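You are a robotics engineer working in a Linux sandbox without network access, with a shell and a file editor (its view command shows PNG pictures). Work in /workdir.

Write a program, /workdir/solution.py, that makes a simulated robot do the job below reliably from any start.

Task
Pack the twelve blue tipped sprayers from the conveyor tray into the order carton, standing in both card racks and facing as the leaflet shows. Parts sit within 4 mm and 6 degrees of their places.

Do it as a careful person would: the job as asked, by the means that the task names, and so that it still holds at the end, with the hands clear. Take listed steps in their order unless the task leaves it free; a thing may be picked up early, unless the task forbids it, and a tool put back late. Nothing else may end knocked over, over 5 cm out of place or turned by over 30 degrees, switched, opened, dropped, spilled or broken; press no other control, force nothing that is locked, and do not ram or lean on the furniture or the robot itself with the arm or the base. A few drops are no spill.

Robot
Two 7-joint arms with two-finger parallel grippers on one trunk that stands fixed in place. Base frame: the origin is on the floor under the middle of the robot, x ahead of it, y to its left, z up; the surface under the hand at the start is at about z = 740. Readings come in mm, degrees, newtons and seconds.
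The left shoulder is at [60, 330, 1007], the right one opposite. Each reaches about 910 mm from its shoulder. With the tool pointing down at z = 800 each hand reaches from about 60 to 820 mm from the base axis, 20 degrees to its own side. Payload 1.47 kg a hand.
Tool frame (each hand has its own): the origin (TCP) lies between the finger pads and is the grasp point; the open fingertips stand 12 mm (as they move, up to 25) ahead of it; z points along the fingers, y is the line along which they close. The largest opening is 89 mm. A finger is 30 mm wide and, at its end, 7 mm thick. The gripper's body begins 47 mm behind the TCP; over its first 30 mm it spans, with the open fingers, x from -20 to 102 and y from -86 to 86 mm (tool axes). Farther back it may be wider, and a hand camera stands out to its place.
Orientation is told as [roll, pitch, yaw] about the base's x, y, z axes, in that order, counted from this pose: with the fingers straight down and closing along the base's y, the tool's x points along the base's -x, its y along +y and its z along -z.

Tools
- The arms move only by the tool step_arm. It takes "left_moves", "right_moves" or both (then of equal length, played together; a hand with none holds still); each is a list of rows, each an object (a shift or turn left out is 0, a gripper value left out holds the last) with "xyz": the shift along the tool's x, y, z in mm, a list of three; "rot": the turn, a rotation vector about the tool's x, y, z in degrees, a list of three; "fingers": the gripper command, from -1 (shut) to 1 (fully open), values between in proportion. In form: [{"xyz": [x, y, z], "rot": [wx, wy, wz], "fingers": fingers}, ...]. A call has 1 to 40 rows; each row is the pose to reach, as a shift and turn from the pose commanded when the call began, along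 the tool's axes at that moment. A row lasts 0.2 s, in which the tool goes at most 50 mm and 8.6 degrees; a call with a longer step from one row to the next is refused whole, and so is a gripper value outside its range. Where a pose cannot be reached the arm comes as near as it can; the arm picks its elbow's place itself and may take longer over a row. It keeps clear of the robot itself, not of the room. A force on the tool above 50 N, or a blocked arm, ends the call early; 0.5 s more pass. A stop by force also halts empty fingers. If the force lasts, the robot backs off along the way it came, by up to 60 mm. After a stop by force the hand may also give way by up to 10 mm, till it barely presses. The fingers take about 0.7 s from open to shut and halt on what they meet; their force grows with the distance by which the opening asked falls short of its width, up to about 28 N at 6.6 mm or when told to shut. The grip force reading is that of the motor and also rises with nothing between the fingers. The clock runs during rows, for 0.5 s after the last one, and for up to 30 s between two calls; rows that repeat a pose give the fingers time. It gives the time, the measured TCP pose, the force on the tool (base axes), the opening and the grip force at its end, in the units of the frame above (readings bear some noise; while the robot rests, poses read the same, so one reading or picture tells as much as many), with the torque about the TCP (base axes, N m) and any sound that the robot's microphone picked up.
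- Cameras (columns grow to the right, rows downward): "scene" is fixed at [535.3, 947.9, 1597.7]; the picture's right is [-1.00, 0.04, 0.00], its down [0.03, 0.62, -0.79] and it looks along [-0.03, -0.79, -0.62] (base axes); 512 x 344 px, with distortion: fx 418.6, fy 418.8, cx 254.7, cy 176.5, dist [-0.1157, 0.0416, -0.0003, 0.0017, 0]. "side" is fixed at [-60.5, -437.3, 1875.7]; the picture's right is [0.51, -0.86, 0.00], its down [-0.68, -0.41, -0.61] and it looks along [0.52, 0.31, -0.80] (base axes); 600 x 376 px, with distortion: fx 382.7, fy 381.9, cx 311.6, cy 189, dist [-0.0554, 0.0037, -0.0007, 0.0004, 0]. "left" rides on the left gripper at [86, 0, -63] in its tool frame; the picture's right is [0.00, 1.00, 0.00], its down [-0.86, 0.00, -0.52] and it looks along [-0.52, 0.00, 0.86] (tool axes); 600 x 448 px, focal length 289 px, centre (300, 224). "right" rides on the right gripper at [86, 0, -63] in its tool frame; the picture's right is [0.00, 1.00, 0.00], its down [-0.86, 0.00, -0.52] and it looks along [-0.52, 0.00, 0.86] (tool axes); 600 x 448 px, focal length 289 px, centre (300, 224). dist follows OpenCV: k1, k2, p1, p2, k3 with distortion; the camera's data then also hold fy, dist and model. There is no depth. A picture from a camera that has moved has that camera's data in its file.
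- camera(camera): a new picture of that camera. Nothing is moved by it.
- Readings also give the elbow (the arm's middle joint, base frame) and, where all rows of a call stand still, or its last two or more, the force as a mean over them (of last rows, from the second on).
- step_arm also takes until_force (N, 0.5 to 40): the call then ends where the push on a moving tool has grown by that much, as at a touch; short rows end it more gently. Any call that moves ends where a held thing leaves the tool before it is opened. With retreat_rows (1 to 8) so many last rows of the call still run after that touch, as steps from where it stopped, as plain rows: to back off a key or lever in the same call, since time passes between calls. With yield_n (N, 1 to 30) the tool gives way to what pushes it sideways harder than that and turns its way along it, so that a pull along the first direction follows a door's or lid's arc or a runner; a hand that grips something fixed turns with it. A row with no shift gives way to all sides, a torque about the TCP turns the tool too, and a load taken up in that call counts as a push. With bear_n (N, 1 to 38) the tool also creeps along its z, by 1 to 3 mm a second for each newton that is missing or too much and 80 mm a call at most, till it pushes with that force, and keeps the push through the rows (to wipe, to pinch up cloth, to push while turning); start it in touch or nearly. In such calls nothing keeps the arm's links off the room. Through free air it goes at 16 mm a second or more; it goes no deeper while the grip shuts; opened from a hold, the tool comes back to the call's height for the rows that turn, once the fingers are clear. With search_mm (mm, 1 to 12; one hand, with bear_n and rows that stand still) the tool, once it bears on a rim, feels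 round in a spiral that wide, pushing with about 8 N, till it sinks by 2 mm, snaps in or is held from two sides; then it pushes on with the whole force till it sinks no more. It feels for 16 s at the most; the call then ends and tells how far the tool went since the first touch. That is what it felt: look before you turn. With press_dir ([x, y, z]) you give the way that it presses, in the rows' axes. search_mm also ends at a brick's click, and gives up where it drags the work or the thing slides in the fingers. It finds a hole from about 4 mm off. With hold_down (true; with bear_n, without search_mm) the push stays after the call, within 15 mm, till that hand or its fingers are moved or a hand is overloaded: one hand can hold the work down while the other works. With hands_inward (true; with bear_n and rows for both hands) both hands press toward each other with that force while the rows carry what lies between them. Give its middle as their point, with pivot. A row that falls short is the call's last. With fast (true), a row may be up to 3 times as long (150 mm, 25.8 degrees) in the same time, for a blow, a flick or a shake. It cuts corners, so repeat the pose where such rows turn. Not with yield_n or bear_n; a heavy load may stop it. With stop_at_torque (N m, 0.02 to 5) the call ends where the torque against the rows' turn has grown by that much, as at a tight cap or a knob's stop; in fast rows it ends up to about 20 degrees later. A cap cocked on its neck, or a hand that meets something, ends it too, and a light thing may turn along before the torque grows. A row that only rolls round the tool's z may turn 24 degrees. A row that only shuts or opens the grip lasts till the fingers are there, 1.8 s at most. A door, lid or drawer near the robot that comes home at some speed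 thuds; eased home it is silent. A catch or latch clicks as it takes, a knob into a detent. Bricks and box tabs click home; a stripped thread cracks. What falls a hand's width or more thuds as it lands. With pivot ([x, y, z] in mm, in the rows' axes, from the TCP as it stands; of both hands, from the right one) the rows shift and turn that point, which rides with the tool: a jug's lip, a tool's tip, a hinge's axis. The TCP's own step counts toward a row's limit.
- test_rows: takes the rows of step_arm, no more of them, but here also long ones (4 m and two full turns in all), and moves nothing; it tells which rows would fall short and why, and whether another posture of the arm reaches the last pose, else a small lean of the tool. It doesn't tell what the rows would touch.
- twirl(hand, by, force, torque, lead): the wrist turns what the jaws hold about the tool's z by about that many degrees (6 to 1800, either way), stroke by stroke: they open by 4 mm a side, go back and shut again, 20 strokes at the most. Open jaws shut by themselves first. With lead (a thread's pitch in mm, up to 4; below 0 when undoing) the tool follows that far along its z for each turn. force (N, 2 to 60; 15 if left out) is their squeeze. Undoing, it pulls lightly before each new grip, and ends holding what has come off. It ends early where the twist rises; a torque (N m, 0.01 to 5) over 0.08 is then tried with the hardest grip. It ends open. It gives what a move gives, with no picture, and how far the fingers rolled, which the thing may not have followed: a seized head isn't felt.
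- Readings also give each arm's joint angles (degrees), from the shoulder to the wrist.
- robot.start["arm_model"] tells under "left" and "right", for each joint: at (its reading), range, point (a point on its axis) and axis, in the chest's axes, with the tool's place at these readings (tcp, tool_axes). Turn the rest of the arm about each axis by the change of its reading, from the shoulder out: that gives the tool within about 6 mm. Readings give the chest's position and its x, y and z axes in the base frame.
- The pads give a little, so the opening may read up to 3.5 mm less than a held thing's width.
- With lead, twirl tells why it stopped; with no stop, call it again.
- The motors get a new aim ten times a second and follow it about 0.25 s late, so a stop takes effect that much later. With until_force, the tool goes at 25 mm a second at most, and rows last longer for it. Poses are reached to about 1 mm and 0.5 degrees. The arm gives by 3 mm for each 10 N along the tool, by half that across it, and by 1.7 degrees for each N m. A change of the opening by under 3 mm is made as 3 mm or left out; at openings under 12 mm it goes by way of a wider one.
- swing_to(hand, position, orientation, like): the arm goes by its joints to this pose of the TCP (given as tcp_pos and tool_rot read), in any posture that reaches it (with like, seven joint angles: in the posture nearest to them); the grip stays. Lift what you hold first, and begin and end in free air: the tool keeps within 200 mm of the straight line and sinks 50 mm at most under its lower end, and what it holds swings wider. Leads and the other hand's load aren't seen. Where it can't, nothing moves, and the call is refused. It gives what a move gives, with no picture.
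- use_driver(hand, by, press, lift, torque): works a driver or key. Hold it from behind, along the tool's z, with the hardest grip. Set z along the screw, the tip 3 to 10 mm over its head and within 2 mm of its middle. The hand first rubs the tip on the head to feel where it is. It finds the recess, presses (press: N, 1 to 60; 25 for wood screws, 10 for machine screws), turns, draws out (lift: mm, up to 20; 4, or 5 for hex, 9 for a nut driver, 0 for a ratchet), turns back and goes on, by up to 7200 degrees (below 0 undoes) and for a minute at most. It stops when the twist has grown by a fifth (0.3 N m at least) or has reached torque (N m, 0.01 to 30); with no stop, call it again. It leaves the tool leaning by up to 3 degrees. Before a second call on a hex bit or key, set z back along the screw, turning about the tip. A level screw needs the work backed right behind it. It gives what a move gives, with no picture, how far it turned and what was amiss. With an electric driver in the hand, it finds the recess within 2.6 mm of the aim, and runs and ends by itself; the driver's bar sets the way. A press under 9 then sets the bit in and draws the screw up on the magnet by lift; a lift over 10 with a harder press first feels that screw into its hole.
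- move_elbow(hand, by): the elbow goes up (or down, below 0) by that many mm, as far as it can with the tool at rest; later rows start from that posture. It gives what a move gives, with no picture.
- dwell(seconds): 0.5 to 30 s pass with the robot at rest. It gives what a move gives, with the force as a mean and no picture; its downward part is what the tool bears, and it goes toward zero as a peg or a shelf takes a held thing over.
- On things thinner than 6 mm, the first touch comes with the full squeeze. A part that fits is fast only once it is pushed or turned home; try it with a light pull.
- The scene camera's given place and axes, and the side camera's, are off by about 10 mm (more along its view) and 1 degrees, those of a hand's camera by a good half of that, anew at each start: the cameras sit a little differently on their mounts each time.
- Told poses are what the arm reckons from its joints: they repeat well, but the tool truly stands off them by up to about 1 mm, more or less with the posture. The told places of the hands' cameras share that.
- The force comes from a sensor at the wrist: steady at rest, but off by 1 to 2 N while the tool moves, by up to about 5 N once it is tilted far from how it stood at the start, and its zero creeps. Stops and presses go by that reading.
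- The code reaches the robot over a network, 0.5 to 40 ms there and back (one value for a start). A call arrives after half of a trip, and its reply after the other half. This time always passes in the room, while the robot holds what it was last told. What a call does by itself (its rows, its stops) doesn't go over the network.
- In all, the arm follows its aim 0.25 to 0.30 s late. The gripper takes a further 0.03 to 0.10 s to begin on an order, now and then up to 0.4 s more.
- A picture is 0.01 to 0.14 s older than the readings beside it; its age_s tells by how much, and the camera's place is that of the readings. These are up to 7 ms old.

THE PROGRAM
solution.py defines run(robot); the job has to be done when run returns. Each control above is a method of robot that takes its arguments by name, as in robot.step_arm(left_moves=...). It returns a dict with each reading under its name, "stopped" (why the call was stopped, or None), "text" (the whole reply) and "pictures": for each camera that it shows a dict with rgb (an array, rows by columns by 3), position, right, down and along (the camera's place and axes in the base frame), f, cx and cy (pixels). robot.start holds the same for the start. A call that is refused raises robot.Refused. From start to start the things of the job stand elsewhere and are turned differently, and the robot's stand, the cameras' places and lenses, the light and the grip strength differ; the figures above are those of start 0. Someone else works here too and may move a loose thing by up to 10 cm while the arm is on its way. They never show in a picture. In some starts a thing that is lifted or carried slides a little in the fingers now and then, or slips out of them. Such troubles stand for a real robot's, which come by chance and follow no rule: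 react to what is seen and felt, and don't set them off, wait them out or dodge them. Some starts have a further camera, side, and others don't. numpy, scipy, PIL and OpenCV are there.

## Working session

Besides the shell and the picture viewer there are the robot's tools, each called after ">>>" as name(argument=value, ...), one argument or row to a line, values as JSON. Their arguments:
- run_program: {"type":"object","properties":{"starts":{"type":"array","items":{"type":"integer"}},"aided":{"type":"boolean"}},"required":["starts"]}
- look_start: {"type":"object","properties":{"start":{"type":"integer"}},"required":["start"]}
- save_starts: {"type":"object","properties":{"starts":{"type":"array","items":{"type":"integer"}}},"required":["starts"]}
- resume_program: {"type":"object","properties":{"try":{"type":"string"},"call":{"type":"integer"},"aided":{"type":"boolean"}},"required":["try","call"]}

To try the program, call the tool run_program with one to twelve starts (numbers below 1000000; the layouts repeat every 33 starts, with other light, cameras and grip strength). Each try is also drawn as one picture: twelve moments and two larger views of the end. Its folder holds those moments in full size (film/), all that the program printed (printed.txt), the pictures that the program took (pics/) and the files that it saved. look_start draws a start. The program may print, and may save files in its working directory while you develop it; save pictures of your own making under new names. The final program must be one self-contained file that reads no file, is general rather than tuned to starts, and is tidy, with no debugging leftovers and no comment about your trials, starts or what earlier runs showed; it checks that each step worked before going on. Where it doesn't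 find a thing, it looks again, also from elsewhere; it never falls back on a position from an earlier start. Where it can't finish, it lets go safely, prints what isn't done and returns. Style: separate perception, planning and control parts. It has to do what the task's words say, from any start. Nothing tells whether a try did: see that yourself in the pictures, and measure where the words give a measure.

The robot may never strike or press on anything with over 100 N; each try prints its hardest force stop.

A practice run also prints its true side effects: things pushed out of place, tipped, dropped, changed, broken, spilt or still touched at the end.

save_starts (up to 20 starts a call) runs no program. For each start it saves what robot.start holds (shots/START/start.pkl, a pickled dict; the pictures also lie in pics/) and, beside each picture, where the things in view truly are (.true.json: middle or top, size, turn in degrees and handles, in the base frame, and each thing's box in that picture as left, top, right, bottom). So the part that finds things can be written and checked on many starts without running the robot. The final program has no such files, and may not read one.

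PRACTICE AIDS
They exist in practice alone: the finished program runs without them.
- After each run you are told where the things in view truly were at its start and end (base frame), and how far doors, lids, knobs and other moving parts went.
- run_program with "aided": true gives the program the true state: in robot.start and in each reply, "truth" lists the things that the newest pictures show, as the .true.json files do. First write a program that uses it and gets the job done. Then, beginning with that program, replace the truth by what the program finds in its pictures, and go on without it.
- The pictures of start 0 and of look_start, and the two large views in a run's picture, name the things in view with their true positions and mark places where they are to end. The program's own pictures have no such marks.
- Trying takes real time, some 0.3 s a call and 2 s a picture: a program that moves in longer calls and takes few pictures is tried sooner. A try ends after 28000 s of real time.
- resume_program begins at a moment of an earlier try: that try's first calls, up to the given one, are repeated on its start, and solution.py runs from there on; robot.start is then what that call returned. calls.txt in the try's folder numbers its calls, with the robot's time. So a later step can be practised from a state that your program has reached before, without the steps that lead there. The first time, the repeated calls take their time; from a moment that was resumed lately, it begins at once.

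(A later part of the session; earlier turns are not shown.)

```bash
cd /workdir && cat src/b_vision.py
```

```text
# ======================================================================================
# Perception: pictures and outlines
# ======================================================================================

def sample(image, pixels):
    """Values of an image between its pixels."""
    flat = (pixels.reshape(-1, 2) - 0.5).astype(np.float32)
    padded = np.pad(flat, ((0, -len(flat) % 1024 or 1024), (0, 0))).reshape(-1, 1024, 2)
    values = cv2.remap(image, padded, None, cv2.INTER_LINEAR, borderMode=cv2.BORDER_REPLICATE)
    return values.reshape((-1,) + image.shape[2:])[:len(flat)].reshape(pixels.shape[:-1] + image.shape[2:])


def ramp(values, low, high):
    return np.clip((values - low) / (high - low), 0, 1)


def boxed(low, high):
    """A box as the planes (normal, offset) that bound it."""
    return np.vstack([np.c_[np.eye(3), high], np.c_[-np.eye(3), -np.asarray(low, float)]])


def hidden_by(solids, points, eye):
    """Which points lie behind one of these convex solids, seen from the eye."""
    solids = np.asarray(solids)
    outside = np.einsum("spk,nk->nsp", solids[..., :3], points) - solids[..., 3]
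    closing = np.einsum("spk,nk->nsp", solids[..., :3], unit(eye - points))
    crossing = -outside / np.where(np.abs(closing) < 1e-9, 1e-9, closing)
    enter = np.where(closing <= -1e-9, crossing, 0.0).max(axis=2)
    leave = np.where(closing > -1e-9, crossing, np.inf).min(axis=2)
    far = np.linalg.norm(eye - points, axis=1)[:, None]
    return (np.minimum(leave, far) - np.maximum(enter, 0.0) > 0.5).any(axis=1)


def told_pose(picture):
    """Where the robot reckons that the camera was."""
    pose = shift(*picture["position"])
    axes = np.column_stack([picture["right"], picture["down"], picture["along"]])
    pose[:3, :3] = Rotation.from_matrix(axes).as_matrix()
    return pose


class View:
    """One picture of a hand camera. `mount` is the camera's true place against its told one."""

    def __init__(self, picture, camera_in_tool, mount, opening):
        self.told = told_pose(picture)
        self.tool = self.told @ inverse(camera_in_tool)
        self.mount = mount
        self.opening = opening
        self.focal = picture["f"]
        self.centre = np.array([picture["cx"], picture["cy"]], float)
        rgb = cv2.GaussianBlur(np.asarray(picture["rgb"], np.float32), (0, 0), 0.6)
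        self.size = np.array(rgb.shape[1::-1])
        red, green, blue = cv2.split(rgb)
        light = np.log(rgb.mean(axis=2) + 15)
        self.layers = {"colour": rgb / 255, "light": light, "seam": light, "blue": (blue - (red + green) / 2) / 255}
        self.blue = (ramp((blue - np.maximum(red, green)) / (blue + 12), 0.22, 0.34)
                     * ramp((red - green) / (blue + 12), -0.16, -0.08))
        self.white = (ramp(rgb.min(axis=2), 60, 130) * (1 - self.blue)
                      * ramp((blue - np.maximum(red, green)) / (blue + 12), -0.2, -0.08))

    @property
    def camera(self):
        return self.told @ self.mount

    def pixels(self, points):
        """Where points that are given in the camera's frame show."""
        return points[..., :2] / np.maximum(points[..., 2:], 1.0) * self.focal + self.centre

    def project(self, points):
        return self.pixels(carry(inverse(self.camera), points))

    def inside(self, pixels, margin=3):
        return ((pixels > margin) & (pixels < self.size - margin)).all(axis=-1)

    def behind_fingers(self, points):
        half = self.opening / 2 + 1.5
        solids = []
        for side in (1, -1):
            for x, outer, z in ((16, 14, (-26, 19)), (15, 36, (-60, -13))):
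                low, high = sorted((side * half, side * (half + outer)))
                solids.append(boxed([-x, low, z[0]], [x, high, z[1]]))
        to_tool = inverse(self.tool)
        return hidden_by(solids, carry(to_tool, points), (to_tool @ self.camera)[:3, 3])

    def shows(self, points):
        return self.inside(self.project(points)) & ~self.behind_fingers(points)

    def from_above(self, image, xs, ys, z):
        """An image as it would look from straight above, if all lay at the height z."""
        grid = np.stack(np.broadcast_arrays(xs[:, None], ys[None, :], z), axis=-1)
        pixels = self.project(grid.reshape(-1, 3)).reshape(len(xs), len(ys), 2)
        return sample(image, pixels), self.inside(pixels)


class Outline:
    """Points on the edges of a thing, in its own frame, as one view may show them.

    `sides` point to the side of each edge where the layer is higher. The layer "colour" takes any
    change of colour as an edge, and "seam" a thin dark line.
    """
    WEAKEST = {"light": 0.06, "blue": 0.05, "colour": 0.05, "seam": 0.03}

    def __init__(self, view, layer, points, tangents, sides):
        self.view, self.layer = view, layer
        self.points, self.tangents, self.sides = points, tangents, sides
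        self.normals = self.marks = self.found = None

    def keep(self, chosen):
        return Outline(self.view, self.layer, self.points[chosen], self.tangents[chosen], self.sides[chosen])

    def in_picture(self, to_camera):
        """Pixels of the points, and the edges' normals there."""
        pixels, ahead, beside = (self.view.pixels(carry(to_camera, self.points + step))
                                 for step in (0.0, self.tangents, self.sides))
        normals = unit(ahead - pixels)[..., ::-1] * [1, -1]
        flip = np.where((normals * (beside - pixels)).sum(axis=-1) < 0, -1, 1)
        return pixels, normals * flip[..., None]

    def strength(self, before, middle, after):
        if self.layer == "seam":
            return (before + after) / 2 - middle
        return np.linalg.norm(after - before, axis=-1) / np.sqrt(2) if self.layer == "colour" else after - before

    def contrast(self, to_cameras, width):
        """For each of many poses, how well each point lies on an edge, from -1 to 1."""
        pixels, normals = self.in_picture(to_cameras)
        image = self.view.layers[self.layer]
        edge = self.strength(*(sample(image, pixels + k * width * normals) for k in (-1, 0, 1)))
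        return np.clip(edge / (4 * self.WEAKEST[self.layer]), -1, 1) * self.view.inside(pixels)

    def search(self, to_camera, reach):
        """Marks the strongest edge within `reach` pixels of each point."""
        pixels, self.normals = self.in_picture(to_camera)
        steps = span(reach + 1.5, 0.5)
        line = pixels[:, None] + steps[:, None] * self.normals[:, None]
        along = self.normals[:, None, ::-1] * [1, -1]
        profile = sum(sample(self.view.layers[self.layer], line + k * along) for k in (-1, 0, 1)) / 3
        edge = self.strength(profile[:, :-4], profile[:, 2:-2], profile[:, 4:])
        steps = steps[2:-2]
        peak = (edge[:, 1:-1] >= edge[:, :-2]) & (edge[:, 1:-1] > edge[:, 2:])
        worth = peak * edge[:, 1:-1] / (1 + (steps[1:-1] / reach) ** 2)
        rows, best = np.arange(len(edge)), worth.argmax(axis=1) + 1
        before, top, after = (edge[rows, best + k] for k in (-1, 0, 1))
        fine = np.clip((before - after) / np.minimum(before - 2 * top + after, -1e-9) / 2, -1, 1)
        self.marks = pixels + (steps[best] + fine / 2)[:, None] * self.normals
        self.found = peak[rows, best - 1] & (top > self.WEAKEST[self.layer]) & self.view.inside(self.marks)

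    def misses(self, to_camera):
        """Distances in pixels between the points and their marks."""
        return ((self.view.pixels(carry(to_camera, self.points)) - self.marks) * self.normals).sum(axis=1)


def solve_marks(outlines, to_cameras, values, spread, scale, rounds=3):
    """Robust least squares: the values for which to_cameras(values) lays the outlines on their marks.

    `spread` is how far each value is expected to lie from zero. Also gives the share of points that fit.
    """
    def misses(trial):
        return np.concatenate([outline.misses(pose) for outline, pose in zip(outlines, to_cameras(trial))])

    found = np.concatenate([outline.found for outline in outlines])
    prior = np.diag(1 / np.square(spread))
    for _ in range(rounds):
        now = misses(values)
        slope = np.column_stack([(misses(values + 0.01 * step) - now) / 0.01 for step in np.eye(len(values))])
        weighted = slope.T * found / (1 + (now / scale) ** 2) * 4
        values = values - np.linalg.solve(weighted @ slope + prior, weighted @ now + prior @ values)
    return values, np.mean(found & (np.abs(misses(values)) < 0.8))


def fit_pose(outlines, guess, spread, reaches, pivot=(0, 0, 0)):
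    """Lays the outlines of one thing on the pictures' edges. Gives its pose and the share that fits.

    `spread` is the guess's uncertainty along and about the thing's own axes through the pivot.
    """
    outlines = [outline for outline in outlines if len(outline.points)]
    if sum(len(outline.points) for outline in outlines) < 12:
        return guess, 0.0
    before, after = guess @ shift(*pivot), inverse(shift(*pivot))
    cameras = [inverse(outline.view.camera) @ before for outline in outlines]

    def to_cameras(trial):
        step = twist(trial) @ after
        return [camera @ step for camera in cameras]

    values, share = np.zeros(6), 0.0
    for reach in reaches:
        for outline, pose in zip(outlines, to_cameras(values)):
            outline.search(pose, reach)
        values, share = solve_marks(outlines, to_cameras, values, np.maximum(spread, 1e-3), max(0.35, reach / 4))
    return before @ twist(values) @ after, share


def peaks(score, least, apart):
    """Indices of the local maxima of a map, best first."""
    rows, columns = np.nonzero((score >= least) & (score == ndimage.maximum_filter(score, apart)))
    order = np.argsort(-score[rows, columns])
    return rows[order], columns[order]


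def line_points(start, end, step, margin=1.0):
    """Evenly spaced points on a line, and its direction at each."""
    start, end = np.asarray(start, float), np.asarray(end, float)
    length = np.linalg.norm(end - start)
    count = max(1, int(round((length - 2 * margin) / step)))
    places = margin + (np.arange(count) + 0.5) / count * (length - 2 * margin)
    direction = (end - start) / length
    return start + places[:, None] * direction, np.tile(direction, (count, 1))


# ======================================================================================
# Perception: racks, carton and the cameras' mounts
# ======================================================================================

ON_A_LEVEL = (5, 5, 0, 0, 0, 3)


def hole_outline(view, rack, holes=range(6)):
    """The rims of a rack's recesses, as far as the view shows them."""
    angles = np.radians(np.arange(0, 360, 10))
    out = np.column_stack([np.cos(angles), np.sin(angles), 0 * angles])
    sides = np.tile(out, (len(holes), 1))
    points = np.repeat(HOLES[list(holes)], len(out), axis=0) + RECESS_RADIUS * sides
    outline = Outline(view, "light", points, np.cross([0, 0, 1], sides), sides)
    tab = boxed([-3, -RACK_HALF[1], 0], [3, RACK_HALF[1], TAB_HEIGHT + 2])
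    eye = (inverse(rack) @ view.camera)[:3, 3]
    return outline.keep(view.shows(carry(rack, points)) & ~hidden_by([tab], points, eye))


def holes_matched(outline, rack, least=20):
    """The holes of whose rims most of the visible points, and at least so many, lie on their marks."""
    fits = outline.found & (np.abs(outline.misses(inverse(outline.view.camera) @ rack)) < 0.8)
    owners = np.abs(outline.points[:, :1] - HOLES[:, 0]).argmin(axis=1)
    fitting, visible = (np.bincount(chosen, minlength=len(HOLES)) for chosen in (owners[fits], owners))
    return [int(hole) for hole in np.flatnonzero(fitting >= np.maximum(least, 0.55 * visible))]


def find_holes(view, deck_z):
    """Middles of the dark round recesses that the view shows at this height."""
    xs, ys = np.arange(250, 1000, 2.0), np.arange(-900, 500, 2.0)
    light, seen = view.from_above(view.layers["light"], xs, ys, deck_z)
    radius = np.hypot(*np.meshgrid(span(24, 2), span(24, 2)))
    means, variance = [], 0.002
    for low, high in ((9, 14), (19, 23)):
        ring = ((radius >= low) & (radius <= high)).astype(np.float32)
        ring /= ring.sum()
        means.append(cv2.filter2D(light, -1, ring))
        variance = variance + cv2.filter2D(light * light, -1, ring) - means[-1] ** 2
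    score = (means[1] - means[0]) / np.sqrt(np.maximum(variance, 0.002))
    rows, columns = peaks(score * ndimage.minimum_filter(seen, 15), 0.9, 15)
    return np.column_stack([xs[rows], ys[columns]])[:40]


def match_holes(holes, deck_z):
    """The rack pose that explains most of the holes, and which holes these are."""
    best, pose, used = 0.0, None, []
    for i, j in itertools.permutations(range(len(holes)), 2):
        seen = holes[j] - holes[i]
        for a, b in ((0, 5), (0, 4), (1, 4), (0, 3)):
            model = (HOLES[b] - HOLES[a])[:2]
            if abs(np.hypot(*seen) / np.hypot(*model) - 1) > 0.06:
                continue
            yaw = np.degrees(np.arctan2(seen[1], seen[0]) - np.arctan2(model[1], model[0]))
            trial = upright(*(holes[i] + holes[j]) / 2, deck_z, yaw) @ shift(*-(HOLES[a] + HOLES[b]) / 2)
            distances = np.linalg.norm(carry(trial, HOLES)[:, None, :2] - holes, axis=2)
            near = distances.min(axis=1) < 8
            worth = near.sum() - distances.min(axis=1)[near].mean() / 10
            if near.sum() >= 4 and worth > best:
                best, pose, used = worth, trial, distances.argmin(axis=1)[near]
    return pose, used


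def find_racks(view, deck_z, spread=ON_A_LEVEL):
    """Poses and outlines of the empty racks whose decks lie at this height."""
    holes, racks = find_holes(view, deck_z), []
    while True:
        guess, used = match_holes(holes, deck_z)
        if guess is None:
            return racks
        holes = np.delete(holes, used, axis=0)
        guess = upright(*guess[:3, 3], wrap(yaw_of(guess), 180))
        outline = hole_outline(view, guess)
        pose, share = fit_pose([outline], guess, spread, (5, 4, 2.5, 1.5, 1.5))
        if share > 0.5 and len(holes_matched(outline, pose)) >= 4:
            racks.append((pose, outline))


def refit_rack(view, rack, hole, holes, hidden=None):
    """A standing rack's pose, measured anew for one hole on some empty ones, and which of these were seen.

    hidden(points) tells which points lie behind something else.
    """
    outline = hole_outline(view, rack, holes)
    if hidden is not None:
        outline = outline.keep(~hidden(carry(rack, outline.points)))
    if len(outline.points) < 12:
        return rack, []
    poses = varied(rack, (0, 0, 0), xs=span(7, 0.5), ys=span(7, 0.5))
    guess = poses[outline.contrast(inverse(view.camera) @ poses, 1.5).mean(axis=1).argmax()]
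    pose, _ = fit_pose([outline], guess, (3, 3, 0, 0, 0, 0.2), (2, 1.5, 1.5), HOLES[hole])
    return pose, holes_matched(outline, pose, 12)


def fit_held_rack(view, expected):
    """The pose of the rack whose tab is between the fingers, or None."""
    pinch = (0, 0, TAB_HEIGHT - 8)
    poses = varied(expected, pinch, xs=span(2, 2), ys=span(16, 2), zs=np.arange(-15, 7, 3), rolls=span(8, 4))
    contrast = hole_outline(view, expected).keep(slice(None, None, 2)).contrast(inverse(view.camera) @ poses, 3)
    for guess in poses[np.argsort(-contrast.sum(axis=1))[:3]]:
        outline = hole_outline(view, guess)
        pose, share = fit_pose([outline], guess, (1, 5, 5, 4, 1, 1), (6, 4, 3, 2, 2), pinch)
        if share > 0.4:
            return pose
    return None


def find_mount(views, deck_z):
    """A hand camera's true place against its told one, from racks seen from several sides."""
    racks, outlines, owners = [], [], []
    for view in views:
        for pose, outline in find_racks(view, deck_z, (8, 8, 8, 1, 1, 3)):
            known = [k for k, rack in enumerate(racks)
                     if flat_distance(rack, pose) < 45 and abs(wrap(yaw_of(rack) - yaw_of(pose))) < 5]
            if not known:
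                racks.append(upright(*pose[:2, 3], deck_z, yaw_of(pose)))
            owners.append(known[0] if known else len(racks) - 1)
            outlines.append(outline)
    if not owners or np.bincount(owners).max() < 4:
        return None

    # Unknown are the mount, what the arm is off by in each view, and where the racks stand.
    def to_cameras(values):
        mount, *errors = map(twist, values[:6 + 6 * len(views)].reshape(-1, 6))
        backs = {view: inverse(view.tool @ error @ inverse(view.tool) @ view.told @ mount)
                 for view, error in zip(views, errors)}
        poses = [rack @ upright(x, y, 0, yaw)
                 for rack, (x, y, yaw) in zip(racks, values[-3 * len(racks):].reshape(-1, 3))]
        return [backs[outline.view] @ poses[k] for outline, k in zip(outlines, owners)]

    spread = np.array([5] * 3 + [0.6] * 3 + ([0.5] * 3 + [0.2] * 3) * len(views) + [20, 20, 3] * len(racks))
    values, share = np.zeros(len(spread)), 0.0
    for scale in (10, 3, 1, 0.6):
        values, share = solve_marks(outlines, to_cameras, values, spread, scale)
    return twist(values[:6]) if share > 0.55 else None


def carton_outline(view):
    """The upper edges of the carton's inner walls, which are darker than the rim."""
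    parts = []
    for axis, side in itertools.product((0, 1), (1, -1)):
        out, reach = side * np.eye(3)[axis], np.eye(3)[1 - axis] * CARTON_HALF[1 - axis]
        middle = out * CARTON_HALF[axis] + [0, 0, CARTON_WALL_HEIGHT[axis]]
        points, tangents = line_points(middle - reach, middle + reach, CARTON_HALF[1 - axis] / 16, 10)
        parts.append((points, tangents, np.tile(out, (len(points), 1))))
    return Outline(view, "light", *map(np.vstack, zip(*parts)))


def spot_carton(view, xs, ys, width):
    """The place among xs and ys where the carton's outline fits best, and how well."""
    outline = carton_outline(view)
    outline = outline.keep(slice(None, None, 3))
    back = inverse(view.camera)
    scores = np.array([outline.contrast(np.array([back @ shift(x, y, CARTON_FLOOR_Z) for y in ys]), width).mean(axis=1)
                       for x in xs])
    row, column = np.unravel_index(scores.argmax(), scores.shape)
    return shift(xs[row], ys[column], CARTON_FLOOR_Z), scores.max()


def fit_carton(view, near):
    """The carton's pose from a view from right above it, or None."""
    guess, _ = spot_carton(view, near[0, 3] + span(24, 1), near[1, 3] + span(24, 1), 1.5)
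    outline = carton_outline(view)
    pose, share = fit_pose([outline.keep(view.shows(carry(guess, outline.points)))], guess,
                           (3, 3, 0, 0, 0, 1), (2.5, 2, 1.5, 1.5))
    return pose if share > 0.6 else None
```

```bash
cd /workdir && cat src/c_sprayer.py dev/hook.py build.py dev/short.py
```

```text
# ======================================================================================
# Perception: sprayers
# ======================================================================================

class Loft:
    """A body made of rectangular cross sections along x: its convex pieces and its edges."""

    def __init__(self, sections):
        rings = [np.array([[x, w, top], [x, w, low], [x, -w, low], [x, -w, top]]) for x, w, low, top in sections]
        caps = np.array([[-1.0, 0, 0], [1.0, 0, 0]])
        faces = [unit(np.cross(b - a, np.roll(a, -1, axis=0) - a)) for a, b in zip(rings, rings[1:])]
        self.solids = [np.vstack([np.c_[normals, (normals * a).sum(axis=1)], np.c_[caps, [-a[0, 0], b[0, 0]]]])
                       for normals, a, b in zip(faces, rings, rings[1:])]
        edges = [(a[k], b[k], normals[k - 1], normals[k])
                 for normals, a, b in zip(faces, rings, rings[1:]) for k in range(4)]
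        around = [np.tile(caps[0], (4, 1))] + faces + [np.tile(caps[1], (4, 1))]
        edges += [(ring[k], ring[(k + 1) % 4], around[i][k], around[i + 1][k])
                  for i, ring in enumerate(rings) for k in range(4)]
        parts = []
        for start, end, first, second in edges:
            points, tangents = line_points(start, end, 1.5, 0.8)
            parts.append((points, tangents, np.tile(first, (len(points), 1)), np.tile(second, (len(points), 1))))
        self.points, self.tangents, self.first, self.second = map(np.vstack, zip(*parts))
        self.top = np.array([[x, share * np.interp(x, sections[:, 0], sections[:, 1]),
                              np.interp(x, sections[:, 0], sections[:, 3])]
                             for x in np.linspace(sections[0, 0] + 4, sections[-1, 0] - 3, 8)
                             for share in (-0.75, 0, 0.75)])

    def outline(self, view, layer, eye, up):
        """The contour as seen from the eye or, given the way up, the rim of the faces that the light falls on."""
        sight = unit(eye - self.points)
        facing = [(normals * sight).sum(axis=1) > 0 for normals in (self.first, self.second)]
        if up is not None:
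            facing = [faces & (normals @ up > 0.6) for faces, normals in zip(facing, (self.first, self.second))]
        inward = -unit(self.first + self.second)
        return Outline(view, layer, self.points, self.tangents, inward).keep(facing[0] != facing[1])


HEAD_LOFT, NOZZLE_LOFT = Loft(HEAD), Loft(NOZZLE)
HEAD_MIDDLE = (0.0, 0.0, 53.0)
GOOD_FIT = 0.55


def cross_line(view, layer, x, z, half_length, side):
    points, tangents = line_points([x, -half_length, z], [x, half_length, z], half_length / 6)
    return Outline(view, layer, points, tangents, np.tile([side, 0.0, 0.0], (len(points), 1)))


def behind_sprayer(view, pose, points):
    """Which points a sprayer's head and nozzle hide."""
    back = inverse(pose)
    return hidden_by(HEAD_LOFT.solids + NOZZLE_LOFT.solids, carry(back, points), (back @ view.camera)[:3, 3])


def sprayer_outlines(view, pose):
    """The contour of a sprayer's nozzle, the rim of its head's upper face, and the lines across them."""
    eye = (inverse(pose) @ view.camera)[:3, 3]
    front = HEAD[-1, 0]
    nozzle = NOZZLE_LOFT.outline(view, "blue", eye, None)
    head = HEAD_LOFT.outline(view, "colour", eye, pose[2, :3])
    blue_ends = (front + 0.35, NOZZLE[0, 3]) if eye[0] > front else (front, HEAD[-1, 3])
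    outlines = [nozzle.keep(nozzle.points[:, 0] > front + 1), head.keep(head.points[:, 0] < front - 0.1),
                cross_line(view, "blue", *blue_ends, NOZZLE[0, 1] - 1, 1)]
    if np.linalg.norm(eye - HEAD_MIDDLE) < 140:
        outlines += [cross_line(view, *line, -1) for line in SPRAYER_LINES]
    places = [carry(pose, outline.points + [0, 0, 0.2]) for outline in outlines]
    return [outline.keep(view.shows(points) & ~behind_sprayer(view, pose, points))
            for outline, points in zip(outlines, places)]


def sprayer_colours(view, poses):
    """For each of many poses, how blue the nozzle's top and how white the head's top is, from 0 to 1."""
    to_cameras = inverse(view.camera) @ poses
    shares = []
    for image, loft in ((view.blue, NOZZLE_LOFT), (view.white, HEAD_LOFT)):
        pixels = view.pixels(carry(to_cameras, loft.top))
        shares.append((sample(image, pixels) * view.inside(pixels)).mean(axis=-1))
    return shares


def rank_sprayers(view, poses, width):
    """Poses that are turned much alike, sorted by how well colours and edges fit."""
    to_cameras = inverse(view.camera) @ poses
    score = sum(sprayer_colours(view, poses))
    for outline in sprayer_outlines(view, poses[len(poses) // 2]):
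        if len(outline.points):
            contrast = outline.keep(slice(None, None, 2)).contrast(to_cameras, width)
            score = score + contrast.mean(axis=1) * min(1.0, len(outline.points) / 40)
    return poses[np.argsort(-score)]


def refine_sprayer(view, guess, spread):
    """A sprayer's exact pose near the guess, and how well it fits, from 0 to 1."""
    pose, _ = fit_pose(sprayer_outlines(view, guess), guess, spread, (4, 3, 2), HEAD_MIDDLE)
    pose, share = fit_pose(sprayer_outlines(view, pose), pose, spread, (2, 1.5, 1.5), HEAD_MIDDLE)
    return pose, share * (min(sprayer_colours(view, pose)) > 0.5)


def fit_sprayer(view, poses, spread, width=2.0, tries=3):
    """The best fitting pose that the most promising of these poses lead to, and how well it fits."""
    fits = [refine_sprayer(view, pose, spread) for pose in rank_sprayers(view, poses, width)[:tries]]
    return max(fits, key=lambda fit: fit[1])


def fit_upright_sprayer(view, guess, reach=8):
    poses = varied(guess, HEAD_MIDDLE, xs=span(reach, 1), ys=span(reach, 1), yaws=span(9, 3))
    return fit_sprayer(view, poses, (3, 3, 0, 0, 0, 3))


def fit_held_sprayer(view, expected):
    """The pose of the sprayer between the fingers. It can only slide and turn in their plane."""
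    fits = []
    for poses in (varied(expected, HEAD_MIDDLE, xs=span(8, 1), zs=np.arange(-16, 7, 2), pitches=span(9, 3)),
                  varied(expected, HEAD_MIDDLE, xs=span(16, 2), ys=span(1.5, 1.5), zs=np.arange(-24, 10, 3),
                         pitches=span(30, 5))):
        fits.append(fit_sprayer(view, poses, (4, 1, 4, 0.1, 4, 0.5), tries=5))
        if fits[-1][1] > 0.8:
            break
    return max(fits, key=lambda fit: fit[1])


def fit_sprayer_in_hole(view, seat):
    """The pose of a sprayer whose tube is in this hole: upright, or else leaning or turned."""
    pose, share = fit_upright_sprayer(view, seat, 6)
    if share > 0.75 and flat_distance(pose, seat) < 3:
        return pose, share
    rough = varied(seat, (0, 0, 0), rolls=span(28, 4), pitches=span(28, 4), yaws=span(40, 10))
    rough[:, 2, 3] += COLLAR_RADIUS * np.sqrt(1 - np.minimum(rough[:, 2, 2], 1) ** 2)
    rough = rough[sum(sprayer_colours(view, rough)).argmax()]
    poses = varied(rough, HEAD_MIDDLE, xs=span(7, 1), ys=span(5, 1), yaws=span(12, 4))
    fits = (pose, share), fit_sprayer(view, poses, (3, 3, 3, 4, 4, 4), tries=5)
    return max(((pose, share * (flat_distance(pose, seat) < 16)) for pose, share in fits), key=lambda fit: fit[1])


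def find_upright_sprayers(view, foot_z, xs, ys):
    """Poses of the blue tipped sprayers that stand at this height within the given ranges of x and y."""
    xs, ys = np.arange(*xs, 2.0), np.arange(*ys, 2.0)
    blue, seen = view.from_above(view.blue, xs, ys, foot_z + NOZZLE[1, 3])
    blue = cv2.GaussianBlur(blue * seen, (0, 0), 4)
    nozzle_middle = (NOZZLE[:2, 0].mean(), 0, 0)
    sprayers = []
    for row, column in zip(*peaks(blue, 0.4, 17)):
        centred = shift(xs[row], ys[column], foot_z) @ inverse(shift(*nozzle_middle))
        rough = varied(centred, nozzle_middle, xs=span(12, 3), ys=span(12, 3), yaws=np.arange(0, 360, 10))
        colours = sum(sprayer_colours(view, rough))
        yaws = np.array([yaw_of(pose) for pose in rough])
        first = colours.argmax()
        second = np.where(np.abs(wrap(yaws - yaws[first])) > 40, colours, 0).argmax()
        pose, share = max((fit_upright_sprayer(view, rough[k]) for k in (first, second)), key=lambda fit: fit[1])
        if share > GOOD_FIT and all(flat_distance(pose, other) > 25 for other in sprayers):
            sprayers.append(pose)
    return sprayers


# ---- dev hook ----
import json, sys, time, traceback
np.set_printoptions(precision=1, suppress=True, linewidth=200)
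def log(*a):
    with open('log.txt', 'a') as f: print(*a, file=f)
def P6(p):
    e = Rotation.from_matrix(p[:3, :3]).as_euler('xyz', degrees=True)
    return '[%.1f %.1f %.1f | %.1f %.1f %.1f]' % (*p[:3, 3], *e)
STATE = {'n': 0, 'truth': None, 'pic': 0, 'packer': None, 'last': None}
def callers():
    f = sys._getframe(2); names = []
    while f:
        if type(f.f_locals.get('self')).__name__ in ('Packer', 'Arm') and f.f_code.co_name not in ('call', 'play', 'work', 'insist', '__play', '__held', '__sight', '__meas'): names.append(f.f_code.co_name)
        f = f.f_back
    return names
class Spy:
    def __init__(s, robot):
        s.robot = robot; s.start = robot.start; s.Refused = robot.Refused
    def __getattr__(s, name):
        fn = getattr(s.robot, name)
        def call(**kw):
            names = callers()
            try: r = fn(**kw)
            except s.robot.Refused as e:
                log('REFUSED', name, names[:3], e); raise
            STATE['n'] += 1; STATE['last'] = r
            if r.get('truth'): STATE['truth'] = r['truth']
            hs = [h for h in ('left', 'right') if h + '_moves' in kw or kw.get('hand') == h or kw.get('camera') == h]
            extra = [x[:400].replace('the force on the tool changed by as much as was asked', 'TOUCH').replace('the commanded pose now lies on the row\'s line, as far along as', '~') for x in r['text'].split('\n') if not any(x.startswith(k) for k in ('t:', 'left_', 'right_', 'chest', 'left joints', 'right joints'))]
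            if name == 'camera':
                if hs:
                    h = hs[0]; STATE['pic'] += 1
                    pk = STATE['packer']
                    with open('pictruth.jsonl', 'a') as f:
                        print(json.dumps({'n': STATE['n'], 'hand': h, 'tag': names[:4], 'cit': getattr(pk, h).camera_in_tool.tolist(), 'op': getattr(pk, h).opening,
                                          'mount': getattr(pk, h).mount.tolist(), 'truth': r.get('truth')}), file=f)
                log(STATE['n'], 'PIC', kw['camera'], '<'.join(names[:4]))
            else:
                for h in hs:
                    log(STATE['n'], 't%.0f' % r['t'], h[0], '<'.join(names[:3]), len(kw.get(h + '_moves', [])), r[h + '_tcp_pos'], r[h + '_tool_rot'], 'F', r[h + '_force'], 'op', r[h + '_opening'],
                        'q', np.round(r[h + '_joint angles']).astype(int).tolist(), *extra)
            return r
        return call
def true_near(name, point):
    ts = [t for t in STATE['truth'] or [] if name in t['name']]
    return min(ts, key=lambda t: np.linalg.norm(np.array(t['centre']) - point)) if ts else None
def vs_sprayer(p):
    c = carry(p, [8, 0, 0]); t = true_near('sprayer', c)
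    if t is None: return ''
    return 'err %s yaw %.1f tilt %.1f/%s' % (c - t['centre'], wrap(yaw_of(p) - t['yaw']), tilt_of(p), t['tilt'])
def vs_rack(p):
    c = carry(p, [0, 0, -5]); t = true_near('rack', c)
    if t is None: return ''
    return 'err %s yaw %.1f tilt %.1f/%s' % (c - t['centre'], wrap(yaw_of(p) - t['yaw'] - 90, 180), tilt_of(p), t['tilt'])
def spy(name, describe):
    fn = globals().get(name)
    if fn is None: return
    def wrapped(*a, **k):
        STATE['depth'] = STATE.get('depth', 0) + 1; t = time.process_time()
        try: r = fn(*a, **k)
        finally: STATE['depth'] -= 1
        if STATE['depth'] == 0:
            try: log('    >', name, '%.1fs' % (time.process_time() - t), describe(r, *a))
            except Exception as e: log('    > spy error', name, repr(e))
        return r
    globals()[name] = wrapped
def d_spr(r, *a): return '%s q %.2f %s' % (P6(r[0]), r[1], vs_sprayer(r[0]))
def d_held(r, view, expected, *a): return d_spr(r) + ' vs expected ' + P6(inverse(expected) @ r[0])
def d_rack(r, *a): return 'None' if r is None else P6(r) + ' ' + vs_rack(r)
spy('find_racks', lambda r, *a: '; '.join(d_rack(p) for p, _ in r))
spy('refit_rack', lambda r, *a: d_rack(r[0]) + str(r[1]))
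spy('fit_held_rack', lambda r, v, e, *a: d_rack(r) + ('' if r is None else ' vs expected ' + P6(inverse(e) @ r)))
spy('find_mount', lambda r, *a: 'None' if r is None else P6(r) + str(np.round(Rotation.from_matrix(r[:3, :3]).as_rotvec(degrees=True), 2).tolist()))
spy('spot_carton', lambda r, *a: P6(r[0]) + ' %.2f' % r[1])
spy('fit_carton', lambda r, *a: ('None' if r is None else P6(r)) + str([(t['name'][13:], t.get('pivot')) for t in STATE['truth'] or [] if 'flap' in t['name']]))
spy('fit_upright_sprayer', d_spr)
spy('fit_sprayer_in_hole', d_spr)
spy('fit_held_sprayer', d_held)
spy('find_upright_sprayers', lambda r, *a: '%d\n        ' % len(r) + '\n        '.join(P6(p) + ' ' + vs_sprayer(p) for p in r))
_init = Packer.__init__
def __init(self, robot):
    _init(self, robot); STATE['packer'] = self
Packer.__init__ = __init
_trouble = Trouble.__init__
def __trouble(self, *a):
    _trouble(self, *a)
    if callers(): log('TROUBLE', type(self).__name__, *a, callers()[:4])
Trouble.__init__ = __trouble
_run = run
def run(robot):
    try: _run(Spy(robot))
    except Exception:
        log(traceback.format_exc()); print(traceback.format_exc()[-600:])
    log('END calls', STATE['n'], 'pics', STATE['pic'], 'cpu %.0f' % time.process_time())

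_play = Arm.play
def __play(self, *a, **k):
    r = _play(self, *a, **k); e = as_vector(inverse(self.aim) @ self.pose)
    if np.abs(e[:3]).max() > .8 or np.abs(e[3:]).max() > .5: log('      aim-err', e)
    return r
Arm.play = __play
_check = Packer.check_grip
def __held(self, arm, view):
    held, m = arm.held, arm.mount; r = _check(self, arm, view)
    log('    > held', 'SLID ' + P6(inverse(held) @ arm.held) if r else 'same', P6(SPRAYER_GRIP @ arm.held), 'dm %.1f' % (arm.mount[0, 3] - m[0, 3]), vs_sprayer(view.tool @ arm.held))
    return r
Packer.check_grip = __held
_sight = Packer.sight_hole
def __sight(self, arm, view, place, seat):
    r = _sight(self, arm, view, place, seat); log('    > sight', tuple(place), 'NONE' if r is seat else r[:2, 3] - seat[:2, 3]); return r
Packer.sight_hole = __sight
_meas = Packer.measure_sprayers
def __meas(self):
    r = _meas(self); log('    > measured', {tuple(k)[:2]: np.round(v, 1).tolist() for k, v in sorted(r.items())}); return r
Packer.measure_sprayers = __meas
import glob,sys
src=''.join(open(f).read() for f in sorted(glob.glob('/workdir/src/*.py'))).rstrip()+'\n'
open('/workdir/core.py','w').write(src)
if len(sys.argv)>1: open('/workdir/solution.py','w').write(src+''.join('\n\n'+open(f).read() for f in sys.argv[1:] if f!='final'))
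import sys,re
# short.py log from to : compact view
a,b=(int(sys.argv[2]),int(sys.argv[3])) if len(sys.argv)>3 else (0,10**9)
n=0
for l in open(sys.argv[1]+'/log.txt'):
    m=re.match(r'(\d+) ',l)
    if m: n=int(m.group(1))
    if a<=n<=b and ' PIC ' not in l:
        l=re.sub(r' q \[[^\]]*\]','',l) if '-q' not in sys.argv else l
        l=l.replace(', ',' ').replace('look_from','lf').replace('_sprayer','_s')
        print(l.rstrip()[:int(next((x[2:] for x in sys.argv if x.startswith('-w')),230))])
```

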